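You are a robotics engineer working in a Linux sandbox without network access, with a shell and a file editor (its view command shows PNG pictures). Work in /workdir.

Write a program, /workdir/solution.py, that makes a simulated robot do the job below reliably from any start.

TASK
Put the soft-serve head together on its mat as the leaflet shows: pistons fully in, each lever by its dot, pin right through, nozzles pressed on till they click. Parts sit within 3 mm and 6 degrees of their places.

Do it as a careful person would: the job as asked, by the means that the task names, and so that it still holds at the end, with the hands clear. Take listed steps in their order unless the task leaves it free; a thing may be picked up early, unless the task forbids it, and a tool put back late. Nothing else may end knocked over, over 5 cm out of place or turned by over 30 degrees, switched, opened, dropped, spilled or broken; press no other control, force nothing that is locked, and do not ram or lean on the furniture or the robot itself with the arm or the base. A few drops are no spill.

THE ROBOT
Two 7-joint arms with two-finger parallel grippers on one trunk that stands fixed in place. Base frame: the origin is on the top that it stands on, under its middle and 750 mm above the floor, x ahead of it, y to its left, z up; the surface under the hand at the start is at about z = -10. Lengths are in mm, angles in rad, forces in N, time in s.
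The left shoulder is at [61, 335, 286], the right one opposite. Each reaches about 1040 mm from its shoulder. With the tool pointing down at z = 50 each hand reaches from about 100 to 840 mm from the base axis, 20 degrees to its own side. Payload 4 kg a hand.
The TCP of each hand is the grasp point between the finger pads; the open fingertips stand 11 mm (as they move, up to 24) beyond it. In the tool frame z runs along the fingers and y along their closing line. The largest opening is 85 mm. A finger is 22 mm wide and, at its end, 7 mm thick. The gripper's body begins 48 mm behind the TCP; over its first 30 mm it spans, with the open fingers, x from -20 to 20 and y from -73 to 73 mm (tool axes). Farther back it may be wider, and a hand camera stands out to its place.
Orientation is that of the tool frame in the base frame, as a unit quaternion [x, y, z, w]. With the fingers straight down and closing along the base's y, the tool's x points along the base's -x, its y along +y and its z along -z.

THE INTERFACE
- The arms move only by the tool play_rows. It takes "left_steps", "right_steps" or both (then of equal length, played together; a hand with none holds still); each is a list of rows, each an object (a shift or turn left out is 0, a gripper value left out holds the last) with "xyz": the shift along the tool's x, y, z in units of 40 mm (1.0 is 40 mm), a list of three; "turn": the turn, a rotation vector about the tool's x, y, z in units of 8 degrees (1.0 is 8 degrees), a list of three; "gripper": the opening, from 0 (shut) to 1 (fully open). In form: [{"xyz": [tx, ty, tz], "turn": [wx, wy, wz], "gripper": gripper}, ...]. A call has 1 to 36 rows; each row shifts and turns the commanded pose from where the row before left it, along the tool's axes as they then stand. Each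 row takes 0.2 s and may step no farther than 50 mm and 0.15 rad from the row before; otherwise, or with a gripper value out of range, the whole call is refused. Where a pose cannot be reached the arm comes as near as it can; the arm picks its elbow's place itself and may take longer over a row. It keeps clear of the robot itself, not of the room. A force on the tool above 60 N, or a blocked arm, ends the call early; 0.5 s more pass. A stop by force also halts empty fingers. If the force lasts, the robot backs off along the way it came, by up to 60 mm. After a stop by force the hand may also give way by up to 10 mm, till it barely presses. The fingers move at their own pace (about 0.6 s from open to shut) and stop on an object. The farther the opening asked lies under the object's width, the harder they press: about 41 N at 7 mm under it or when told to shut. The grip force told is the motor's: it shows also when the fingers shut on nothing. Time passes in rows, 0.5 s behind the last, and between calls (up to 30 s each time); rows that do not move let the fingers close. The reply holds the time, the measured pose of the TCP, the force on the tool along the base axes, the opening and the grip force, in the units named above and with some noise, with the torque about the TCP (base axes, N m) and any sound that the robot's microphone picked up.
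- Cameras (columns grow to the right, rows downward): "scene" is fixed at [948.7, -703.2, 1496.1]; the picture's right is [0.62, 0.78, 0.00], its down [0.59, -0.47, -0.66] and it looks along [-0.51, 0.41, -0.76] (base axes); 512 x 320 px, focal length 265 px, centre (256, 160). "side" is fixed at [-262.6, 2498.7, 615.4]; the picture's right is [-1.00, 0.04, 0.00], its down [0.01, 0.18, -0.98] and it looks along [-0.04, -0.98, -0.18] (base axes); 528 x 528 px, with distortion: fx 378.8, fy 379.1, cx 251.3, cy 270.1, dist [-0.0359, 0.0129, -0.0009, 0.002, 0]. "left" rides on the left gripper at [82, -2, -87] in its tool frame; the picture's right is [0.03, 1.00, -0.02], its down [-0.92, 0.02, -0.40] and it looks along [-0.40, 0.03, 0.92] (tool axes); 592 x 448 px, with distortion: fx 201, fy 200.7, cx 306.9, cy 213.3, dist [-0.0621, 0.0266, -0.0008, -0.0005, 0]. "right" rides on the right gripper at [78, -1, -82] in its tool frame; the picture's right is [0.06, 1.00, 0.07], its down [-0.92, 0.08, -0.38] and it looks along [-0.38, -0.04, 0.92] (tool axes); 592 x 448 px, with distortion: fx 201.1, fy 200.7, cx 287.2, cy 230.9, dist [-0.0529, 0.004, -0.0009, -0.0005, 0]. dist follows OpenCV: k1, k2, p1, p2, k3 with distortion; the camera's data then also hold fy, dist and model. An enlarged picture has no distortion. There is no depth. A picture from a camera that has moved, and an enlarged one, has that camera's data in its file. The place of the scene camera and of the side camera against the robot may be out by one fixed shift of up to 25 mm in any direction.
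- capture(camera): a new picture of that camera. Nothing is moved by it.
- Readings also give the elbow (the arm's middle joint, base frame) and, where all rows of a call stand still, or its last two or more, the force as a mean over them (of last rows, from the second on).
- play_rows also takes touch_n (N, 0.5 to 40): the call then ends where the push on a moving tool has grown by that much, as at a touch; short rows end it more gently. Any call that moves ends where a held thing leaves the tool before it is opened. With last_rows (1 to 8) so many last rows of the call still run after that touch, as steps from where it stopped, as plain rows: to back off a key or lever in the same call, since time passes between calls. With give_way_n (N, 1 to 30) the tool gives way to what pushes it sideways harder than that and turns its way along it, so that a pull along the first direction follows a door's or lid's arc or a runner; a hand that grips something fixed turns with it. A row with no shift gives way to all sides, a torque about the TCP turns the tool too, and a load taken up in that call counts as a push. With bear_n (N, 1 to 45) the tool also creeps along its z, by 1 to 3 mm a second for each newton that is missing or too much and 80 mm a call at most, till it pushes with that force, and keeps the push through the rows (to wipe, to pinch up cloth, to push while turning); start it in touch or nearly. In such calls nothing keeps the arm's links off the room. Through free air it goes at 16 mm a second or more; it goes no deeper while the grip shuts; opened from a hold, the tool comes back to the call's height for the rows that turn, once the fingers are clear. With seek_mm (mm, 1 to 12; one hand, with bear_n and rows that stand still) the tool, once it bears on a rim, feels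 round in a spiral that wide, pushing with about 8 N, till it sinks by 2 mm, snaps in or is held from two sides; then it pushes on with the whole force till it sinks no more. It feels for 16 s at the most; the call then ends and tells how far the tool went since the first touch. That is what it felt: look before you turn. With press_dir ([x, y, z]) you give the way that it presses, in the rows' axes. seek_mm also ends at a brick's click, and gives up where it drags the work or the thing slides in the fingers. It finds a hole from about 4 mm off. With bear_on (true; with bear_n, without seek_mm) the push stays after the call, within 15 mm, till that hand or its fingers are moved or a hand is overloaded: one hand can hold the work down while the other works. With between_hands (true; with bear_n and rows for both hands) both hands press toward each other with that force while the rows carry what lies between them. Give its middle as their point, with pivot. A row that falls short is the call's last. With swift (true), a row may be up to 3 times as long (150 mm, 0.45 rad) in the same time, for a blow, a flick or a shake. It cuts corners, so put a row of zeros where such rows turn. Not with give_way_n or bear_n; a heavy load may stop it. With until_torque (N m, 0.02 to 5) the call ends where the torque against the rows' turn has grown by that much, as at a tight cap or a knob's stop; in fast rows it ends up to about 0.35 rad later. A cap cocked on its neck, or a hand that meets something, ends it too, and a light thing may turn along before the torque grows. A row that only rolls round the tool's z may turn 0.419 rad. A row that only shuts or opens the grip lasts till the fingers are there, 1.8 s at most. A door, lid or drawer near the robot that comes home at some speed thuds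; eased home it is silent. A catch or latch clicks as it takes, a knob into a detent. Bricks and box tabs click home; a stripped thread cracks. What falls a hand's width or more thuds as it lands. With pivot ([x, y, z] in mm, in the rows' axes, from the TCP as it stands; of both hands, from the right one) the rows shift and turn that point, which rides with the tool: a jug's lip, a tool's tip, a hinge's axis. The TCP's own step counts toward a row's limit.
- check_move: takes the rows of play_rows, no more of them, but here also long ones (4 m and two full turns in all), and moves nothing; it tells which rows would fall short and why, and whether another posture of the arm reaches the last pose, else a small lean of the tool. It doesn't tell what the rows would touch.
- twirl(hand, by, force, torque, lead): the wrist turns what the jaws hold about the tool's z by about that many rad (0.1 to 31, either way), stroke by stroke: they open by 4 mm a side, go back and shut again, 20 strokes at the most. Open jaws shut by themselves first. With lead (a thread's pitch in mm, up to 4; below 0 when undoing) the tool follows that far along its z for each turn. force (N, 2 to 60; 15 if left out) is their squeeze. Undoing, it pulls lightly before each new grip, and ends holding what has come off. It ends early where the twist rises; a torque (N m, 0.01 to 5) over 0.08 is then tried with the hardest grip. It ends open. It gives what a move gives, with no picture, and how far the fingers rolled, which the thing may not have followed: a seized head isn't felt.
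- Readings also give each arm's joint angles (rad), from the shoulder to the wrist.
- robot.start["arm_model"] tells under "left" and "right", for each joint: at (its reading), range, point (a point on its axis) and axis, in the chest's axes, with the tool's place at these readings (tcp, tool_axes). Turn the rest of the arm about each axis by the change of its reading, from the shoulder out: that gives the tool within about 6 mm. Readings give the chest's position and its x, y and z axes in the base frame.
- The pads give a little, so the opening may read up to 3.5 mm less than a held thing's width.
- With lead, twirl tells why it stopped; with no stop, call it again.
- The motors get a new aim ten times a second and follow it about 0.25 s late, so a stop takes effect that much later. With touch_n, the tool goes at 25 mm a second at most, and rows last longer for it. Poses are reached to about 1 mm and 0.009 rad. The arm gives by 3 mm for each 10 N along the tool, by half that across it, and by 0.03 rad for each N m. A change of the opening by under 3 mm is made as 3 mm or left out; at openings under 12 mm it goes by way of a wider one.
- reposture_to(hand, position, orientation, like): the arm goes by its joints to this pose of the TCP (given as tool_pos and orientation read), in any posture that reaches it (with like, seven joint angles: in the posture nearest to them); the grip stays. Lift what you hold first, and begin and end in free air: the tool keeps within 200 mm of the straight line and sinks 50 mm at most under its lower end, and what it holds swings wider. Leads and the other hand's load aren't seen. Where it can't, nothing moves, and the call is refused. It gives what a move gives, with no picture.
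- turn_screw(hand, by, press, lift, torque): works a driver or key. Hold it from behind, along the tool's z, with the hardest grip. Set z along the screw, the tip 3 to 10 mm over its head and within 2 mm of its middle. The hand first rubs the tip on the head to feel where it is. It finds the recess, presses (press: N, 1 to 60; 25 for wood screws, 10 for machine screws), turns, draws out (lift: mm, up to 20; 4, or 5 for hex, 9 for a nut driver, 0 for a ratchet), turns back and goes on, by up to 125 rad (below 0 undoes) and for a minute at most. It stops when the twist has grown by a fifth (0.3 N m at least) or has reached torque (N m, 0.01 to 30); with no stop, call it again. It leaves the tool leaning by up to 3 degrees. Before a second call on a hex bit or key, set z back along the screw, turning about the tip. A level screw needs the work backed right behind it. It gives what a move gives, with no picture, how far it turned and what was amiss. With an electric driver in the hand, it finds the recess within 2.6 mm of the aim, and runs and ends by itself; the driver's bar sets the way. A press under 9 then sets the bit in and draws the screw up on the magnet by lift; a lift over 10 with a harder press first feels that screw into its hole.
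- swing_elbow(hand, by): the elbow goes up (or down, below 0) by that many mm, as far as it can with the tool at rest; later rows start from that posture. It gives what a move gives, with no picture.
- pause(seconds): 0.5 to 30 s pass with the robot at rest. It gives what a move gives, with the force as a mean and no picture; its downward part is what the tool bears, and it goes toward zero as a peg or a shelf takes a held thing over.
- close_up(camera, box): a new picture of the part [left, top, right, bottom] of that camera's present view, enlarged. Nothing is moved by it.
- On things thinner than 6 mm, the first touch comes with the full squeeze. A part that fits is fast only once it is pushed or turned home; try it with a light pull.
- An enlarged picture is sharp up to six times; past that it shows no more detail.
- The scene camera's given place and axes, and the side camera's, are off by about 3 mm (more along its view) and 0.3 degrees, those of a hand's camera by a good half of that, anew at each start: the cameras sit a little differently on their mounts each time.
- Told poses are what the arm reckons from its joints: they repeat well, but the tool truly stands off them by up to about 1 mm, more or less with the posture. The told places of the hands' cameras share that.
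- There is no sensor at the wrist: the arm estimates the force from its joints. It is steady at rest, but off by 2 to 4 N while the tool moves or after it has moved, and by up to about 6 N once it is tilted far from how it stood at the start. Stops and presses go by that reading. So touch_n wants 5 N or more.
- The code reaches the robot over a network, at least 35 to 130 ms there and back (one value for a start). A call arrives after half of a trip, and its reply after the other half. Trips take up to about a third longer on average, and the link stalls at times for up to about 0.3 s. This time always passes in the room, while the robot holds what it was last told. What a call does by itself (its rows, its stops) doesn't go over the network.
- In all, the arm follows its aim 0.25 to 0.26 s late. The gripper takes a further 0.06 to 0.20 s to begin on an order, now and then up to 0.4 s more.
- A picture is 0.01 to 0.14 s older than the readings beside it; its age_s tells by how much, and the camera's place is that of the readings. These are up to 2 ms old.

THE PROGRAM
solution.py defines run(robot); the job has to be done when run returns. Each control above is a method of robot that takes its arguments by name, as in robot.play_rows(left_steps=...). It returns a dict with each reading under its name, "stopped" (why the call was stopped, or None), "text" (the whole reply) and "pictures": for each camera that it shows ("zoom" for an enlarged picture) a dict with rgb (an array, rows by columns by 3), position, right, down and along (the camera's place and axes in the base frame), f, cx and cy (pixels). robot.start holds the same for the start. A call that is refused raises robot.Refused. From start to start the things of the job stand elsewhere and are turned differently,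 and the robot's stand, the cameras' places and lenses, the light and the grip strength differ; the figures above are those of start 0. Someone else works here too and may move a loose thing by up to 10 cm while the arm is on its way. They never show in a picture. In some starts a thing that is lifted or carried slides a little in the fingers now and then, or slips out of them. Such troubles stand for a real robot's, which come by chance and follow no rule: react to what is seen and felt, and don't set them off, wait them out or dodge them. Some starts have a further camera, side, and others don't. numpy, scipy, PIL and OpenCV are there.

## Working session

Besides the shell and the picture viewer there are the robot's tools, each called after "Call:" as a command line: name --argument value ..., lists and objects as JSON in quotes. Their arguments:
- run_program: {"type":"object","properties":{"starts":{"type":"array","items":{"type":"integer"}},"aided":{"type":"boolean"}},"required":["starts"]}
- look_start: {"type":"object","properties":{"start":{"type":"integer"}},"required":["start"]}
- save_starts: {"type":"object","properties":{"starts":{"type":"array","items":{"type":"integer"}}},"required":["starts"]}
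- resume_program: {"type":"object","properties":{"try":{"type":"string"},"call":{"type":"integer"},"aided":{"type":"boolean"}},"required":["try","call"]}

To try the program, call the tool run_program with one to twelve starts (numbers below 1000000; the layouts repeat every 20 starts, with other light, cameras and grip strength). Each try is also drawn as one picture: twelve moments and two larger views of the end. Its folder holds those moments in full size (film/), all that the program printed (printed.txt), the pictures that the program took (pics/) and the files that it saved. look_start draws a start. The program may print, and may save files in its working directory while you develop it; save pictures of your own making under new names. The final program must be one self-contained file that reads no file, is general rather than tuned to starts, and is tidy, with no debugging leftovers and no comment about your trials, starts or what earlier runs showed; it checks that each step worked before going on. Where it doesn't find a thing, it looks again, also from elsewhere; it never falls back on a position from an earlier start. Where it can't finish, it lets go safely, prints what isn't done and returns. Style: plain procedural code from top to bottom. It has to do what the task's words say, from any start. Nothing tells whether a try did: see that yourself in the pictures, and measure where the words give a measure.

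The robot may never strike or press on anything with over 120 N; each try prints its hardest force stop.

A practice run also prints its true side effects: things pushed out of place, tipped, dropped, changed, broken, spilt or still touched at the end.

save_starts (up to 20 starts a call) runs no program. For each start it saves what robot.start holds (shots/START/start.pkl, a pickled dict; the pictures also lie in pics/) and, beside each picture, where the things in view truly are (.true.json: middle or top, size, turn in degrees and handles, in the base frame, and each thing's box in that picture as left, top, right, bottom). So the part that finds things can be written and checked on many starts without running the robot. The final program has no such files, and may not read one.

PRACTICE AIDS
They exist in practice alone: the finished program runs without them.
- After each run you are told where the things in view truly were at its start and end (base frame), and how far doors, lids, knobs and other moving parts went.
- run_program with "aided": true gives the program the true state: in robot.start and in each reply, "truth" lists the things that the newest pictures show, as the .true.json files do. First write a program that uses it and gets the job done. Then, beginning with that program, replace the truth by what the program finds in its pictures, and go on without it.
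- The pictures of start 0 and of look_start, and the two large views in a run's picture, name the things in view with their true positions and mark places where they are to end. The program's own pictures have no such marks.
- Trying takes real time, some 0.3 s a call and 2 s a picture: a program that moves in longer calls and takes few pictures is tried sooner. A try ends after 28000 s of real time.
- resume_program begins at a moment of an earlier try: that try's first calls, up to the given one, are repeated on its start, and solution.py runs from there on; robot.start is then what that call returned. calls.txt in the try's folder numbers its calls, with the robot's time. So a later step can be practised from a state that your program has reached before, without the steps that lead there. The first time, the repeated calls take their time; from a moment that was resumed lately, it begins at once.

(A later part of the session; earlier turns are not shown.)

```bash
cd /workdir && wc -l src/*.py dev/*.py && cat src/10_geometry.py src/20_shapes.py
```

```text
   221 src/10_geometry.py
   125 src/20_shapes.py
   136 src/30_vision.py
   291 src/40_arms.py
   315 src/50_finding.py
   228 src/60_planning.py
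   213 src/70_handling.py
   210 src/80_job.py
   113 src/85_survey.py
    85 dev/base.py
    20 dev/ds.py
    39 dev/e1.py
     7 dev/ed.py
    44 dev/ev.py
    18 dev/h1.py
    21 dev/h2.py
    20 dev/k0.py
    89 dev/meas.py
    36 dev/meas2.py
    35 dev/meas3.py
    11 dev/mkcells.py
    52 dev/mock.py
    14 dev/mont.py
    22 dev/ortho.py
     9 dev/sh.py
    12 dev/t1.py
     6 dev/t_blk.py
    23 dev/t_blob.py
    63 dev/t_find.py
    23 dev/t_pad.py
    15 dev/tl.py
   103 dev/trace.py
    35 dev/x1.py
    57 dev/x2.py
    37 dev/x3.py
    22 dev/x4.py
     5 dev/x5.py
    15 dev/x6.py
     9 dev/xcommon.py
  2799 total
"""Puts the soft-serve head together: pistons, nozzles, stoppers, levers and pin.

Things are found by fitting the edges of their shapes to the hand cameras' pictures.
Lengths are in mm. A pose is a 4 x 4 matrix in the base frame.
"""
import collections
import functools
import itertools
from types import SimpleNamespace as Record

import cv2
import numpy as np
from scipy.spatial.transform import Rotation

X, Y, Z = np.eye(3)
DEG = np.pi / 180


# ---------------------------------------------------------------- poses

def norm(v):
    return np.linalg.norm(v, axis=-1)


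def unit(v):
    v = np.asarray(v, float)
    return v / np.maximum(norm(v), 1e-9)[..., None]


def dot(a, b):
    return (a * b).sum(-1)


def turn(vector):
    return Rotation.from_rotvec(vector).as_matrix()


def turn_between(a, b):
    """Rotation vector, in base axes, that turns pose a like pose b."""
    return Rotation.from_matrix(b[:3, :3] @ a[:3, :3].T).as_rotvec()


def frame(origin=(0, 0, 0), axes=np.eye(3)):
    pose = np.eye(4)
    pose[:3, :3], pose[:3, 3] = axes, origin
    return pose


def axes_along(z, x):
    """Axes with the given z whose x lies as near as it can to the given one."""
    z = unit(z)
    y = np.cross(z, x)
    y = unit(y if norm(y) > 1e-6 else np.cross(z, np.roll(x, 1)))
    return np.stack([np.cross(y, z), y, z], 1)


def inverse(pose):
    return frame(-pose[:3, :3].T @ pose[:3, 3], pose[:3, :3].T)


def apply(pose, points):
    return np.asarray(points, float) @ pose[:3, :3].T + pose[:3, 3]


def shifted(pose, shift):
    return frame(pose[:3, 3] + shift, pose[:3, :3])


def advanced(pose, distance):
    """The pose, or each of many, moved along its own z."""
    return pose @ frame(distance * Z)


def turned(pose, vector, pivot):
    return frame(pivot, turn(vector)) @ shifted(pose, -pivot)


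def heading(angle):
    return np.array([np.cos(angle), np.sin(angle), 0.0])


# ---------------------------------------------------------------- shapes

def shape(edges=(), walls=(), hulls=(), skin=()):
    """A shape is known by samples.

    edges: place, direction and the normals of the two faces that meet there.
    walls: centre, axis, radius and taper of round surfaces.
    hulls: the planes of convex pieces.  skin: points all over it.
    """
    hulls = list(hulls)
    return Record(edges=np.reshape(edges, (-1, 12)), walls=np.reshape(walls, (-1, 8)),
                  hulls=hulls, skin=np.reshape(skin, (-1, 3)),
                  planes=np.vstack(hulls + [np.zeros((0, 4))]),
                  firsts=np.cumsum([0] + [len(hull) for hull in hulls])[:-1])


def join(pieces):
    return shape(np.vstack([p.edges for p in pieces]), np.vstack([p.walls for p in pieces]),
                 [hull for p in pieces for hull in p.hulls], np.vstack([p.skin for p in pieces]))


def placed(form, pose, scale=1.0):
    """The shape scaled about its origin and then moved to a pose."""
    axes, origin = pose[:3, :3], pose[:3, 3]
    edges = (form.edges.reshape(-1, 3) @ axes.T).reshape(-1, 12)
    edges[:, :3] = scale * edges[:, :3] + origin
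    walls = np.c_[apply(pose, scale * form.walls[:, :3]), form.walls[:, 3:6] @ axes.T,
                  scale * form.walls[:, 6], form.walls[:, 7]]
    hulls = [np.c_[h[:, :3] @ axes.T, scale * h[:, 3] + h[:, :3] @ axes.T @ origin]
             for h in form.hulls]
    return shape(edges, walls, hulls, apply(pose, scale * form.skin))


def fractions(length, spacing):
    count = max(1, int(length / spacing + 0.37))
    return (np.arange(count)[:, None] + 0.5) / count


def spokes(count):
    angles = 2 * np.pi * np.arange(count) / count
    return np.c_[np.cos(angles), np.sin(angles), np.zeros(count)]


def box(xs, ys, zs, spacing=2.5):
    spans = np.sort(np.array([xs, ys, zs], float), axis=1)
    sizes, axes = spans[:, 1] - spans[:, 0], np.eye(3)
    edges = []
    for (a, b, c), i, j in itertools.product([(0, 1, 2), (1, 2, 0), (2, 0, 1)], (0, 1), (0, 1)):
        steps = spans[a, 0] + sizes[a] * fractions(sizes[a], spacing)
        points = steps * axes[a] + spans[b, i] * axes[b] + spans[c, j] * axes[c]
        rest = np.r_[axes[a], (2 * i - 1) * axes[b], (2 * j - 1) * axes[c]]
        edges.append(np.c_[points, np.tile(rest, (len(points), 1))])
    ticks = [np.linspace(*span, 2 + int(size / spacing / 1.5)) for span, size in zip(spans, sizes)]
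    grid = np.stack(np.meshgrid(*ticks), -1).reshape(-1, 3)
    skin = grid[((grid == spans[:, 0]) | (grid == spans[:, 1])).any(1)]
    hull = np.c_[np.r_[-axes, axes], np.r_[-spans[:, 0], spans[:, 1]]]
    return shape(np.vstack(edges), hulls=[hull], skin=skin)


def circle(centre, normal, radius):
    """A dot or the mouth of a hole on a flat face."""
    out = spokes(20)
    up = np.tile(Z, (20, 1))
    flat = shape(np.c_[radius * out, np.cross(Z, out), up, up])
    return placed(flat, frame(centre, axes_along(normal, X)))


def lathe(profile, spacing=2.0):
    """A round body about z, from (z, radius) pairs with z rising."""
    profile = np.array(profile, float)
    closed = np.r_[[[profile[0, 0], 0]], profile, [[profile[-1, 0], 0]]]
    runs = unit(np.diff(closed, axis=0))
    out, sides = spokes(24), spokes(12)
    edges, walls, hulls, skin = [], [], [], [closed[[0, -1], :1] * Z]
    for (z, radius), below, above in zip(profile, runs, runs[1:]):
        edges.append(np.c_[radius * out + z * Z, np.cross(Z, out),
                           below[0] * out - below[1] * Z, above[0] * out - above[1] * Z])
        skin.append(radius * out + z * Z)
    for (z0, r0), (z1, r1) in zip(profile, profile[1:]):
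        if z1 > z0:
            taper = (r1 - r0) / (z1 - z0)
            for z in z0 + (z1 - z0) * fractions(z1 - z0, spacing)[:, 0]:
                walls.append([0, 0, z, 0, 0, 1, r0 + taper * (z - z0), taper])
            for z in z0 + (z1 - z0) * fractions(z1 - z0, 2 * spacing)[:, 0]:
                skin.append((r0 + taper * (z - z0)) * sides + z * Z)
            mantle = np.c_[sides - taper * Z, np.full(12, 0.98 * r0 - taper * z0)]
            hulls.append(np.r_[mantle / np.hypot(1, taper), [[0, 0, -1, -z0], [0, 0, 1, z1]]])
    return shape(np.vstack(edges), walls, hulls, np.vstack(skin))


def middle(form, pose):
    return apply(pose, (form.skin.min(0) + form.skin.max(0)) / 2)


def lowest(form, pose):
    return (form.skin @ pose[2, :3]).min() + pose[2, 3]


def distance_to(form, pose, points):
    """How far points lie outside a shape, at least; below 0 they are inside."""
    heights = apply(inverse(pose), points) @ form.planes[:, :3].T - form.planes[:, 3]
    return np.maximum.reduceat(heights, form.firsts, axis=1).min(1)


def hides(form, pose, eye, points):
    """Which of the points the shape hides from the eye."""
    into = inverse(pose)
    normals, offsets = form.planes[:, :3], form.planes[:, 3] - 0.4
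    near = apply(into, points) @ normals.T - offsets
    far = apply(into, eye) @ normals.T - offsets
    crossing = near / (near - far + 1e-9)
    enters = np.maximum.reduceat(np.where(near > far, crossing, 0), form.firsts, axis=1)
    leaves = np.minimum.reduceat(np.where(near > far, 1, crossing), form.firsts, axis=1)
    return ((np.maximum(enters, 0) < leaves) & (leaves < 1)).any(1)


def outline(form, pose, eye):
    """Places, directions and weights of a shape's edges as seen from the eye."""
    eye = apply(inverse(pose), eye)
    edges, walls = form.edges, form.walls
    view = unit(eye - edges[:, :3])
    first, second = dot(view, edges[:, 6:9]), dot(view, edges[:, 9:])
    flatness = dot(edges[:, 6:9], edges[:, 9:])
    crease = np.where(flatness > 0.999, first > 0.2, np.where(flatness < 0.5, 0.4, 0.1))
    weights = np.where(np.minimum(first, second) > 0, crease, np.maximum(first, second) > 0)
    centre, axis, radius, taper = walls[:, :3], walls[:, 3:6], walls[:, 6:7], walls[:, 7:]
    height = dot(eye - centre, axis)[:, None]
    across = eye - centre - height * axis
    cosine = (radius + taper * height) / np.maximum(norm(across)[:, None], 1e-6)
    sine = np.sqrt(np.maximum(1 - cosine ** 2, 0))
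    points, directions, weights = [edges[:, :3]], [edges[:, 3:6]], [weights]
    for side in (-1, 1):
        out = cosine * unit(across) + side * sine * np.cross(axis, unit(across))
        points.append(centre + radius * out)
        directions.append(axis + taper * out)
        weights.append(1.0 * (sine[:, 0] > 0.1))
    return (apply(pose, np.vstack(points)), np.vstack(directions) @ pose[:3, :3].T,
            np.concatenate(weights))


# ---------------------------------------------------------------- the things, at nominal size
# Block: x runs along the row of bores, y from the spouts to the bores' mouths, z up from its foot.
# Parts: z runs from the end that goes in first (a lever: from its hub's foot) to the outer end.

STATIONS = (-52, 0, 52)
COLOURS = ("brown", "yellow", "pink")


def block_shape():
    pieces = [box((-83, 83), (-36, 36), (0, 48), 3)]
    for side in (-1, 1):
        pieces.append(circle((26 * side, -15, 48), Z, 5.2))
        for inner, outer in ((6.6, 45.4), (58.6, 74.9)):
            pieces += [box((inner * side, outer * side), (18.2, 35.9), (48, 67.7)),
                       circle((inner * side, 28, 59), -side * X, 3.6),
                       circle((outer * side, 28, 59), side * X, 3.6)]
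    spout = lathe([(0, 11), (10, 11), (12, 9)])
    for x in STATIONS:
        pieces += [circle((x, -12, 48.1), Z, 7.5), circle((x, 36, 24), Y, 11.5),
                   circle((x, -48, 24), -Y, 6.5),
                   placed(spout, frame((x, -36, 24), axes_along(-Y, X)))]
    return join(pieces)


def lever_shape():
    return join([box((-5.8, 5.8), (-11.9, 15.9), (0.1, 21.9)), box((-5.8, 5.8), (16, 25.8), (7, 18.9)),
                 box((-5.8, 5.8), (18, 26), (-13, 7)), box((-4, 4), (20, 24), (-17, -16)),
                 circle((5.8, 4, 11), X, 4.2), circle((-5.8, 4, 11), -X, 4.2),
                 lathe([(22, 4), (33, 4), (33, 6.8), (37, 8.5), (71.2, 8.5), (75, 6)])])


def piston_shape():
    body = lathe([(0, 8.5), (2.5, 11), (69.7, 11), (69.7, 6), (81.3, 6), (81.3, 11), (93, 11),
                  (94, 10)], 3)
    return join([body] + [shape(lathe([(z - 0.5, 11), (z + 0.5, 11)]).edges) for z in (9, 56)])


def lever_board_shape():
    pieces = [box((-130, 130), (-110, 110), (0, 9.5), 3.5), box((-60, 60), (-95, -71), (9.5, 32))]
    for x in (-75, 0, 75):
        pieces += [box((x - 12, x + 12), (-28, -2), (9.5, 30)), box((x - 15, x + 15), (55, 75), (9.5, 13))]
        for side in (-1, 1):
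            pieces += [box((x + 6.7 * side, x + 12 * side), (-28, -2), (30, 40)),
                       box((x + 15.5 * side, x + 19.5 * side), (55, 75), (9.5, 25))]
    return join(pieces)


def piston_board_shape():
    pieces = [box((-130, 130), (-100, 100), (0, 9.5), 3.5)]
    for x, y, side in itertools.product((-75, 0, 75), (-22, -66), (-1, 1)):
        pieces.append(box((x + 11.4 * side, x + 15.7 * side), (y - 4, y + 4), (9.5, 26)))
    for x, side in itertools.product((-50, 50), (-1, 1)):
        pieces.append(box((x - 4, x + 4), (72 + 3.5 * side, 72 + 9.6 * side), (9.5, 29.5)))
    return join(pieces)


def leaflet_shape():
    """The sheet, facing along x with the middle of its foot at the origin, and the room that its stand takes."""
    sheet = placed(box((-3, 0), (-210, 210), (0, 297), 10), frame(axes=turn(-27 * DEG * Y)))
    return join([sheet, shape(skin=box((-190, -70), (-210, 210), (0, 130), 16).skin)])


SHAPES = {
    "block": block_shape(),
    "piston": piston_shape(),
    "nozzle": join([lathe([(0, 15), (18, 15), (23, 9)]), circle((0, 0, 0), -Z, 11.5)]),
    "stopper": lathe([(0, 3.6), (2, 4.75), (19.3, 4.75), (19.3, 8), (33.4, 8), (34.9, 6.5)], 1.2),
    "lever": lever_shape(),
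    "pin": join([lathe([(0, 0.6), (6, 2.8)], 0.5), lathe([(6, 2.8), (154, 2.8)], 5),
                 lathe([(154, 8), (169, 8), (170, 7)], 1)]),
    "lever board": lever_board_shape(),
    "piston board": piston_board_shape(),
    "leaflet": leaflet_shape(),
}


SURE = {"piston": 0.3, "nozzle": 0.3, "stopper": 0.3, "lever": 0.3, "pin": 0.3,
        "block": 0.4, "lever board": 0.15, "piston board": 0.15, "leaflet": 0.3}


def new_thing(kind, colour=None, scale=1.0, seat=None):
    """A thing of the job. Its pose is None while that isn't known.

    A part's seat is its place in the block's frame, and in_block its pose there once it is put in.
    """
    return Record(kind=kind, colour=colour, scale=scale, form=placed(SHAPES[kind], np.eye(4), scale),
                  pose=None, last_seen=np.array([570.0, 0, 0]), seat=seat, in_block=None, home=False)


def resize(thing, scale):
    thing.scale, thing.form = scale, placed(SHAPES[thing.kind], np.eye(4), scale)


def fingertip(gap):
    """How far the fingertips stand beyond the TCP at an opening."""
    return np.sqrt(57.15 ** 2 - (gap / 2 - 5.8) ** 2) - 32.6


def pads_shape():
    """The open fingers' pads in the tool frame, with only their straight, free edges."""
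    pads = join([box((-11, 11), (42.6 * side, 50.1 * side), (-26.3, 11.2), 1.5) for side in (-1, 1)])
    x, y, z = pads.edges[:, :3].T
    pads.edges = pads.edges[((abs(x) < 6) | (z < 6)) & ((abs(y) < 50) | (z > 0))]
    return pads


PADS = pads_shape()


@functools.cache
def gripper_shape(gap):
    half, tip = gap / 2, fingertip(gap)
    pieces = [box((-20, 20), (-42, 42), (-95, -48), 8), lathe([(-230, 42), (-150, 39), (-92, 39)], 8),
              box((-55, -30), (-18, 18), (-122, -78), 8), box((62, 102), (-25, 25), (-120, -76), 8),
              box((30, 70), (-15, 15), (-128, -98), 8), box((30, 74), (-48, 48), (-165, -132), 8)]
    for side in (-1, 1):
        pieces += [box((-11, 11), (side * half, side * (half + 7.5)), (tip - 38, tip)),
                   box((-8, 8), (side * (half + 7), side * (half + 13.5)), (tip - 40, tip - 6), 4),
                   box((-14, 14), (side * half, side * (half + 16)), (tip - 60, tip - 37), 4),
                   box((-14, 14), (side * (half + 14), side * (half + 34)), (-60, tip - 43), 4),
                   box((-20, 20), (side * 8, side * (half + 14)), (-80, tip - 58), 6),
                   box((-14, 14), (side * 40, side * (62 + 0.3 * half)), (-95, -38), 6)]
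    return join(pieces)
```

```bash
cd /workdir && cat src/30_vision.py src/40_arms.py
```

```text
# ---------------------------------------------------------------- pictures

def mounted(told, mount):
    """A camera's true pose, from the told one and its shift and turn on its mount."""
    return told @ frame(mount[:3], turn(mount[3:]))


def as_view(picture, mount=np.zeros(6), screens=()):
    """A picture with its camera's pose. Screens are (shape, pose) pairs that block the view."""
    axes = np.stack([picture["right"], picture["down"], picture["along"]], 1)
    told = frame(picture["position"], axes_along(axes[:, 2], axes[:, 0]))
    lens = np.array([[picture["f"], 0, picture["cx"] - 0.5],
                     [0, picture.get("fy", picture["f"]), picture["cy"] - 0.5], [0, 0, 1]])
    rgb = np.ascontiguousarray(picture["rgb"], np.uint8)
    if picture.get("dist") is not None:
        rgb = cv2.undistort(rgb, lens, np.array(picture["dist"], float))
    tone = cv2.GaussianBlur((rgb.astype(np.float32) / 255) ** 0.8, (0, 0), 0.9)
    slopes = [cv2.Sobel(tone, cv2.CV_32F, *order, scale=0.125) for order in ((1, 0), (0, 1))]
    return Record(rgb=rgb, slopes=slopes, lens=lens, told=told, pose=mounted(told, mount),
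                  screens=list(screens))


def project(view, points):
    local = apply(inverse(view.pose), points)
    return (local / np.maximum(local[..., 2:], 1.0)) @ view.lens[:2].T


def ray(view, pixels):
    pixels = np.asarray(pixels, float)
    flat = (pixels - view.lens[:2, 2]) / np.diag(view.lens)[:2]
    return unit(np.concatenate([flat, np.ones_like(flat[..., :1])], -1)) @ view.pose[:3, :3].T


def on_level(view, pixels, height):
    """Where the rays of pixels meet a level plane."""
    eye, rays = view.pose[:3, 3], ray(view, pixels)
    return eye + rays * (height - eye[2]) / np.minimum(rays[..., 2:], -1e-3)


def in_picture(view, pixels, border=3):
    size = np.array(view.rgb.shape[1::-1])
    return ((pixels > border) & (pixels < size - 1 - border)).all(-1)


def sample(image, pixels):
    pixels = np.asarray(pixels, np.float32)
    return cv2.remap(image, pixels[..., 0], pixels[..., 1], cv2.INTER_LINEAR)


def visible(view, points, screens):
    """Indices of the points that show in the view."""
    keep = np.flatnonzero(in_picture(view, project(view, points)))
    for form, pose in list(screens) + view.screens:
        if len(keep) and form.hulls:
            keep = keep[~hides(form, pose, view.pose[:3, 3], points[keep])]
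    return keep


def match_edges(view, form, pose, reach, screens=()):
    """Looks for the picture's edges within reach of those that the shape would show.

    Gives each edge point with the direction in which it was searched, how far off the
    picture's edge lies, how clear that is, and the size of a pixel there.
    """
    eye = view.pose[:3, 3]
    points, directions, weights = outline(form, pose, eye)
    index = np.flatnonzero(weights > 0)
    index = index[visible(view, points[index], [(form, pose), *screens])]
    if len(index) < 4:
        return None
    points, directions, weights = points[index], directions[index], weights[index]
    sideways = unit(np.cross(directions, points - eye))
    pixels = project(view, points)
    tangent = unit(project(view, points + 0.1 * directions) - pixels)
    normal = tangent[:, ::-1] * [-1, 1]
    pixel_size = 0.1 / dot(project(view, points + 0.1 * sideways) - pixels, normal)
    span = max(2.0, reach / np.median(np.abs(pixel_size)))
    steps = np.arange(-int(span) - 2, int(span) + 3)
    track = pixels[:, None] + steps[:, None] * normal[:, None]
    along_u, along_v = (sample(slope, track) for slope in view.slopes)
    across = norm(along_u * normal[:, None, :1] + along_v * normal[:, None, 1:])
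    askew = norm(along_u * tangent[:, None, :1] + along_v * tangent[:, None, 1:])
    before, here, after = across[:, :-2], across[:, 1:-1], across[:, 2:]
    strength = np.maximum(here - 2 * askew[:, 1:-1] - 0.003, 0) * (here >= before) * (here > after)
    best = (np.sqrt(strength) * np.exp(-0.7 * (steps[1:-1] / span) ** 2)).argmax(1)
    at = np.arange(len(points)), best
    fine = (after[at] - before[at]) / np.maximum(4 * here[at] - 2 * (before[at] + after[at]), 1e-6)
    return Record(index=index, points=points, sideways=sideways, weights=weights,
                  off=(steps[1:-1][best] + np.clip(fine, -0.5, 0.5)) * pixel_size,
                  clarity=strength[at] / (strength[at] + 0.012), pixel=np.abs(pixel_size))


def best_step(matches, slopes, reach, stiffness, rest=0.0):
    """Robust least squares: the change of the unknowns that brings the matched edges together."""
    step = np.zeros(len(stiffness))
    for _ in range(4):
        left, right = np.diag(stiffness), np.multiply(stiffness, rest)
        for m, slope in zip(matches, slopes):
            misses = (m.off - slope @ step) / np.maximum(0.25 * reach, 0.6 * m.pixel)
            weighted = slope.T * m.weights * m.clarity / (0.04 + m.pixel ** 2) / (1 + misses ** 2)
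            left, right = left + weighted @ slope, right + weighted @ m.off
        step = np.linalg.solve(left, right)
    return step


# How firmly a fit is held to its first guess, in shift and in turn.
FREE = (0.3, 0.3, 0.3, 300, 300, 300)
LEVEL = (0.3, 0.3, 0.3, 1e12, 1e12, 300)
CLOSE = (10, 10, 10, 8e3, 8e3, 8e3)
SHIFT_ONLY = (30, 30, 30, 1e12, 1e12, 1e12)
STANDING = (1, 1, 100, 1e12, 1e12, 300)


def fit_pose(views, form, pose, reaches, screens=(), hold=FREE):
    """Moves the shape till its edges lie on those in the views, looking ever less far for them."""
    total = np.zeros(6)
    for reach in reaches:
        matches = [m for view in views if (m := match_edges(view, form, pose, reach, screens))]
        centre = middle(form, pose)
        slopes = [np.c_[m.sideways, np.cross(m.points - centre, m.sideways)] for m in matches]
        step = best_step(matches, slopes, reach, hold, -total)
        pose, total = shifted(turned(pose, step[3:], centre), step[:3]), total + step
    return pose


def edge_score(views, form, pose, reach=0.7, screens=()):
    """The share of the shape's edges that the views confirm."""
    found, wanted = 0.0, 5.0
    for view in views:
        if m := match_edges(view, form, pose, reach, screens):
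            near = np.exp(-0.5 * (m.off / np.maximum(0.7 * reach, m.pixel)) ** 2)
            found += (m.weights * m.clarity * near).sum()
            wanted += m.weights.sum()
    return found / wanted


# ---------------------------------------------------------------- the arms' reach

HANDS = ("left", "right")
OTHER = {"left": "right", "right": "left"}
SIDE = {"left": 1, "right": -1}
UPPER_ARM, FOREARM, WRIST_TO_TCP = 420.8, 314.4, 309.5
LINK_RADIUS = 50
FULL_GAP = 85


def shoulder(hand):
    return np.array([60, 330 * SIDE[hand], 285.8])


def joint_signs(hand):
    side = SIDE[hand]
    return np.array([-side, 1, side, 1, side, 1, side])


def forward(hand, joints):
    """The tool's pose, the elbow and the wrist at these joint angles."""
    q = joints * joint_signs(hand)
    upper = turn(q[0] * Z) @ turn(q[1] * Y)
    fore = upper @ turn(q[2] * Z) @ turn(q[3] * Y)
    tool = fore @ turn(q[4] * Z) @ turn(q[5] * Y) @ turn((q[6] + np.pi) * Z)
    elbow = shoulder(hand) + UPPER_ARM * upper[:, 2]
    wrist = elbow + FOREARM * fore[:, 2]
    return frame(wrist + WRIST_TO_TCP * tool[:, 2], tool), elbow, wrist


def postures(hand, poses):
    """Joint angles with a raised elbow for each pose, and their strain; inf is out of reach."""
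    swings = np.array([0, 0.3, -0.3, 0.6, -0.6])
    count = len(poses)
    poses, swing = np.repeat(poses, len(swings), 0), np.tile(swings, count)[:, None]
    to_wrist = poses[:, :3, 3] - WRIST_TO_TCP * poses[:, :3, 2] - shoulder(hand)
    length, line = norm(to_wrist)[:, None], unit(to_wrist)
    up = unit(Z - line * line[:, 2:])
    along = np.minimum((UPPER_ARM ** 2 - FOREARM ** 2 + length ** 2) / (2 * length), UPPER_ARM)
    out = np.cos(swing) * up + np.sin(swing) * np.cross(up, line)
    upper = along * line + np.sqrt(np.maximum(UPPER_ARM ** 2 - along ** 2, 0)) * out
    angles, chain = [], Rotation.identity(len(poses))
    for link in (upper, to_wrist - upper, poses[:, :3, 2]):
        local = chain.inv().apply(unit(link))
        pair = np.c_[np.arctan2(local[:, 1], local[:, 0]), np.arccos(np.clip(local[:, 2], -1, 1))]
        angles.append(pair)
        chain = chain * Rotation.from_euler("ZY", pair)
    local = chain.inv().apply(-poses[:, :3, 0])
    q = np.c_[np.hstack(angles), np.arctan2(local[:, 1], local[:, 0])]
    room = np.c_[q[:, 3] - 0.33, 2.45 - q[:, 3], q[:, 5] - 0.2, 1.97 - q[:, 5],
                 2.7 - np.abs(q[:, [0, 2, 4]]), 2.85 - np.abs(q[:, 6]), 1.6 - q[:, 1]]
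    strain = 2 * swing[:, 0] ** 2 + (np.maximum(1 - room / 0.35, 0) ** 2).sum(1)
    strain = np.where(room.min(1) > 0, strain, np.inf).reshape(count, -1)
    best = np.arange(count), strain.argmin(1)
    return q.reshape(count, -1, 7)[best] * joint_signs(hand), strain[best]


def arm_spine(hand, tool, elbow):
    """Points along the middle of the arm, from the shoulder to the gripper's body."""
    joints = [shoulder(hand), elbow, apply(tool, -WRIST_TO_TCP * Z), apply(tool, -170 * Z)]
    return np.vstack([np.linspace(a, b, 9) for a, b in zip(joints, joints[1:])])


def tool_axes(camera_side, lean=0.0, toward=X):
    """Fingers down with the camera to one side, then with the wrist leant toward a direction."""
    return turn(lean * unit(np.cross(Z, toward))) @ axes_along(-Z, camera_side)


# ---------------------------------------------------------------- room to move

def tool_pose(cell, hand):
    return frame(cell.reading[hand + "_tool_pos"],
                 Rotation.from_quat(cell.reading[hand + "_orientation"]).as_matrix())


def finger_gap(cell, hand):
    return cell.reading[hand + "_finger_gap"]


def force_on(cell, hand):
    return np.array(cell.reading[hand + "_wrist_force"])


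def joint_angles(cell, hand):
    return np.array(cell.reading[hand + "_joint angles"])


def joint_travel(cell, hand, joints):
    return np.abs(joints - joint_angles(cell, hand)).max(-1)


def gripper(cell, hand):
    """The hand's shape and pose as they are now."""
    return gripper_shape(round(finger_gap(cell, hand))), tool_pose(cell, hand)


def known(cell, but=()):
    return [t for t in cell.things if t.pose is not None and not any(t is b for b in but)]


def surroundings(cell, but=(), hand=None, near=None):
    """Points on the known things, or those near a pose, and for a hand on the other hand."""
    bodies = [(t.form, t.pose) for t in known(cell, but)]
    if hand:
        bodies.append(gripper(cell, OTHER[hand]))
    points = np.vstack([apply(pose, form.skin) for form, pose in bodies] + [np.zeros((0, 3))])
    return points if near is None else points[norm(points - near[:3, 3]) < 400]


def clearance(cell, form, pose, points, enough, floor=True):
    """The room that a shape has from the points and the table, counted up to enough."""
    room = min(enough, lowest(form, pose) - cell.table) if floor else enough
    local = apply(inverse(pose), points)
    near = ((local > form.skin.min(0) - enough) & (local < form.skin.max(0) + enough)).all(1)
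    return min(room, distance_to(form, pose, points[near]).min()) if near.any() else room


def arm_clearance(cell, hand, tool, joints, other_spine=None, leaflet=True):
    """The room that the arm's links have from the leaflet and from the other arm."""
    spine = arm_spine(hand, tool, forward(hand, joints)[1])
    room = np.inf
    if other_spine is not None:
        room = norm(spine[:, None] - other_spine).min() - 2 * LINK_RADIUS
    if leaflet and cell.leaflet.pose is not None:
        sheet = apply(cell.leaflet.pose, cell.leaflet.form.skin[::3])
        room = min(room, norm(spine[:, None] - sheet).min() - LINK_RADIUS)
    return room


def arm_fits(cell, hand, tool, other_tool=None):
    """Whether the arm reaches a pose clear of the leaflet, and of the other arm with its tool so placed."""
    (joints,), (strain,) = postures(hand, [tool])
    other_spine = None
    if other_tool is not None:
        elbow = forward(OTHER[hand], postures(OTHER[hand], [other_tool])[0][0])[1]
        other_spine = arm_spine(OTHER[hand], other_tool, elbow)
    return np.isfinite(strain) and arm_clearance(cell, hand, tool, joints, other_spine) > 20


def spine_now(cell, hand):
    return arm_spine(hand, tool_pose(cell, hand), np.array(cell.reading[hand + "_elbow"]))


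def spare_room(cell, hand, tool, joints, points):
    """The room that arm, hand and load would have in a posture, counted up to 30."""
    room = min(clearance(cell, gripper(cell, hand)[0], tool, points, 30),
               arm_clearance(cell, hand, tool, joints, spine_now(cell, OTHER[hand])))
    if held := cell.held[hand]:
        room = min(room, clearance(cell, held.form, tool @ held.in_hand, points, 30))
    return room


def way_is_free(cell, hand, corners, points):
    """Whether a way through these joint angles keeps clear, the more so away from its ends."""
    ends = np.array([tool_pose(cell, hand)[:3, 3], forward(hand, corners[-1])[0][:3, 3]])
    error = ends[0] - forward(hand, corners[0])[0][:3, 3]
    for leg, (first, last) in enumerate(zip(corners, corners[1:])):
        swept = np.abs((last - first) * [3, 3, 3, 2, 1.5, 1.5, 0.6]).max()
        for share in np.linspace(0, 1, 3 + int(swept / 0.1))[1:]:
            joints = first + share * (last - first)
            pose = shifted(forward(hand, joints)[0], error * (1 - share) * (leg == 0))
            wanted = min(30, 3 + 0.3 * norm(ends - pose[:3, 3]).min())
            if spare_room(cell, hand, pose, joints, points) < wanted:
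                return False
    return True


# ---------------------------------------------------------------- moving

class Setback(Exception):
    """A step didn't work out; it may be tried again."""


def note(cell, reply, hand, goal):
    """Keeps a move's readings and the pose now commanded. A held part goes along, unless it has slipped out."""
    cell.reading = reply
    cell.clicks += "click" in reply["text"]
    lag = norm(tool_pose(cell, hand)[:3, 3] - goal[:3, 3])
    fell_short = reply["stopped"] or lag > 3 + 0.5 * norm(force_on(cell, hand))
    cell.aim[hand] = tool_pose(cell, hand) if fell_short else goal
    for holder, part in cell.held.items():
        if part:
            part.pose = tool_pose(cell, holder) @ part.in_hand
            if finger_gap(cell, holder) < 0.3 * part.width:
                cell.held[holder] = None
                raise lose(part, "slipped out of the fingers")
    return not fell_short


def glide(cell, hand, goal, speed=120, **stops):
    """Moves the tool straight to a pose. Tells if it got there."""
    start = cell.aim[hand]
    shift = goal[:3, 3] - start[:3, 3]
    twist = start[:3, :3].T @ turn_between(start, goal)
    count = min(36, 1 + int(max(norm(shift) / (0.2 * speed), norm(twist) / 0.1)))
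    rows = [{"xyz": (shift @ start[:3, :3] @ turn(twist * i / count) / count / 40).tolist(),
             "turn": (twist / count / (8 * DEG)).tolist()} for i in range(count)]
    return note(cell, cell.robot.play_rows(**{hand + "_steps": rows}, **stops), hand, goal)


def set_gap(cell, hand, gap):
    rows = [{"gripper": float(np.clip(gap / FULL_GAP, 0, 1))}]
    note(cell, cell.robot.play_rows(**{hand + "_steps": rows}), hand, cell.aim[hand])


def swing_to(cell, hand, joints):
    """Moves the arm by its joints, in shorter legs where a long one is refused. Tells if it got there."""
    pose = forward(hand, joints)[0]
    try:
        return note(cell, cell.robot.reposture_to(
            hand=hand, position=pose[:3, 3].tolist(), like=joints.tolist(),
            orientation=Rotation.from_matrix(pose[:3, :3]).as_quat().tolist()), hand, pose)
    except cell.robot.Refused:
        halfway = (joint_angles(cell, hand) + joints) / 2
        return (joint_travel(cell, hand, joints) > 0.4
                and swing_to(cell, hand, halfway) and swing_to(cell, hand, joints))


def travel(cell, hand, goal):
    """Brings the tool to a pose in free air, going over what is in the way. Tells if it did."""
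    joints, strain = postures(hand, [goal])
    if np.isinf(strain[0]):
        return False
    start, end = joint_angles(cell, hand), joints[0]
    points = surroundings(cell, [cell.held[hand]], hand)
    if spare_room(cell, hand, goal, end, points) < 3:
        return False
    lift = np.array([0, -1, 0, 0.3, 0, 0.3, 0])
    for first, last in ((0, 0), (0.12, 0), (0, 0.12), (0.12, 0.12), (0.25, 0), (0, 0.25),
                        (0.25, 0.25), (0.45, 0.45)):
        corners = [start] + [q + by * lift for q, by in ((start, first), (end, last)) if by] + [end]
        if way_is_free(cell, hand, corners, points):
            return all(swing_to(cell, hand, corner) for corner in corners[1:])
    return False


# ---------------------------------------------------------------- looking

def camera_in_tool(start, hand):
    tool = frame(start[hand + "_tool_pos"],
                 Rotation.from_quat(start[hand + "_orientation"]).as_matrix())
    return inverse(tool) @ as_view(start["pictures"][hand]).told


def hand_view(cell, hand, picture):
    view = as_view(picture, cell.mount[hand], [gripper(cell, h) for h in HANDS])
    view.hand, view.tool = hand, tool_pose(cell, hand)
    return view


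def look(cell, hand):
    return hand_view(cell, hand, cell.robot.capture(camera=hand)["pictures"][hand])


def look_at(cell, hand, points, margin=8):
    """An enlarged view that just holds the points."""
    lens = cell.robot.start["pictures"][hand]
    size = np.array(lens["rgb"].shape[1::-1])
    local = apply(inverse(tool_pose(cell, hand) @ cell.camera[hand]), np.reshape(points, (-1, 3)))
    local = np.vstack([local + margin * step for step in (X, -X, Y, -Y)])
    flat = np.clip(local[:, :2] / np.maximum(local[:, 2:], 20), -1.5, 1.5)
    squared = dot(flat, flat)[:, None]
    k1, k2 = lens.get("dist", (0, 0))[:2]
    pixels = lens["f"] * flat * (1 + k1 * squared + k2 * squared ** 2) + [lens["cx"], lens["cy"]]
    low, high = np.clip([pixels.min(0), pixels.max(0)], 0, size)
    half = size * np.clip(((high - low) / size).max(), 0.17, 0.9) / 2
    centre = np.clip((low + high) / 2, half, size - half)
    corners = np.round(np.r_[centre - half, centre + half]).astype(int).tolist()
    return hand_view(cell, hand, cell.robot.close_up(camera=hand, box=corners)["pictures"]["zoom"])


def slope_up(azimuth, elevation):
    return np.cos(elevation * DEG) * heading(azimuth * DEG) + np.sin(elevation * DEG) * Z


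def watch(cell, hand, target, side, distance, camera_side=np.zeros(3)):
    """Brings the hand's camera to see the target from about that side. Tells if it did."""
    sides = [unit(side)] + [slope_up(a, e) for e in (35, 50, 65, 80) for a in range(0, 360, 30)]
    sight = cell.camera[hand] @ frame(axes=axes_along([0, -0.2, 1], X))
    rolls = np.array([frame(axes=turn(a * DEG * Z)) @ inverse(sight) for a in range(0, 360, 30)])
    poses, costs = [], []
    for toward, farther in itertools.product(sides, (1, 1.35, 1.8)):
        tools = frame(target + farther * distance * toward, axes_along(-toward, X)) @ rolls
        poses.append(tools)
        costs.append(3 * norm(toward - unit(side)) + 1.5 * farther - tools[:, :3, 0] @ camera_side)
    poses = np.vstack(poses)
    joints, strain = postures(hand, poses)
    costs = np.concatenate(costs) + strain + 0.3 * joint_travel(cell, hand, joints)
    return any(travel(cell, hand, poses[i]) for i in np.argsort(costs)[:150])
```

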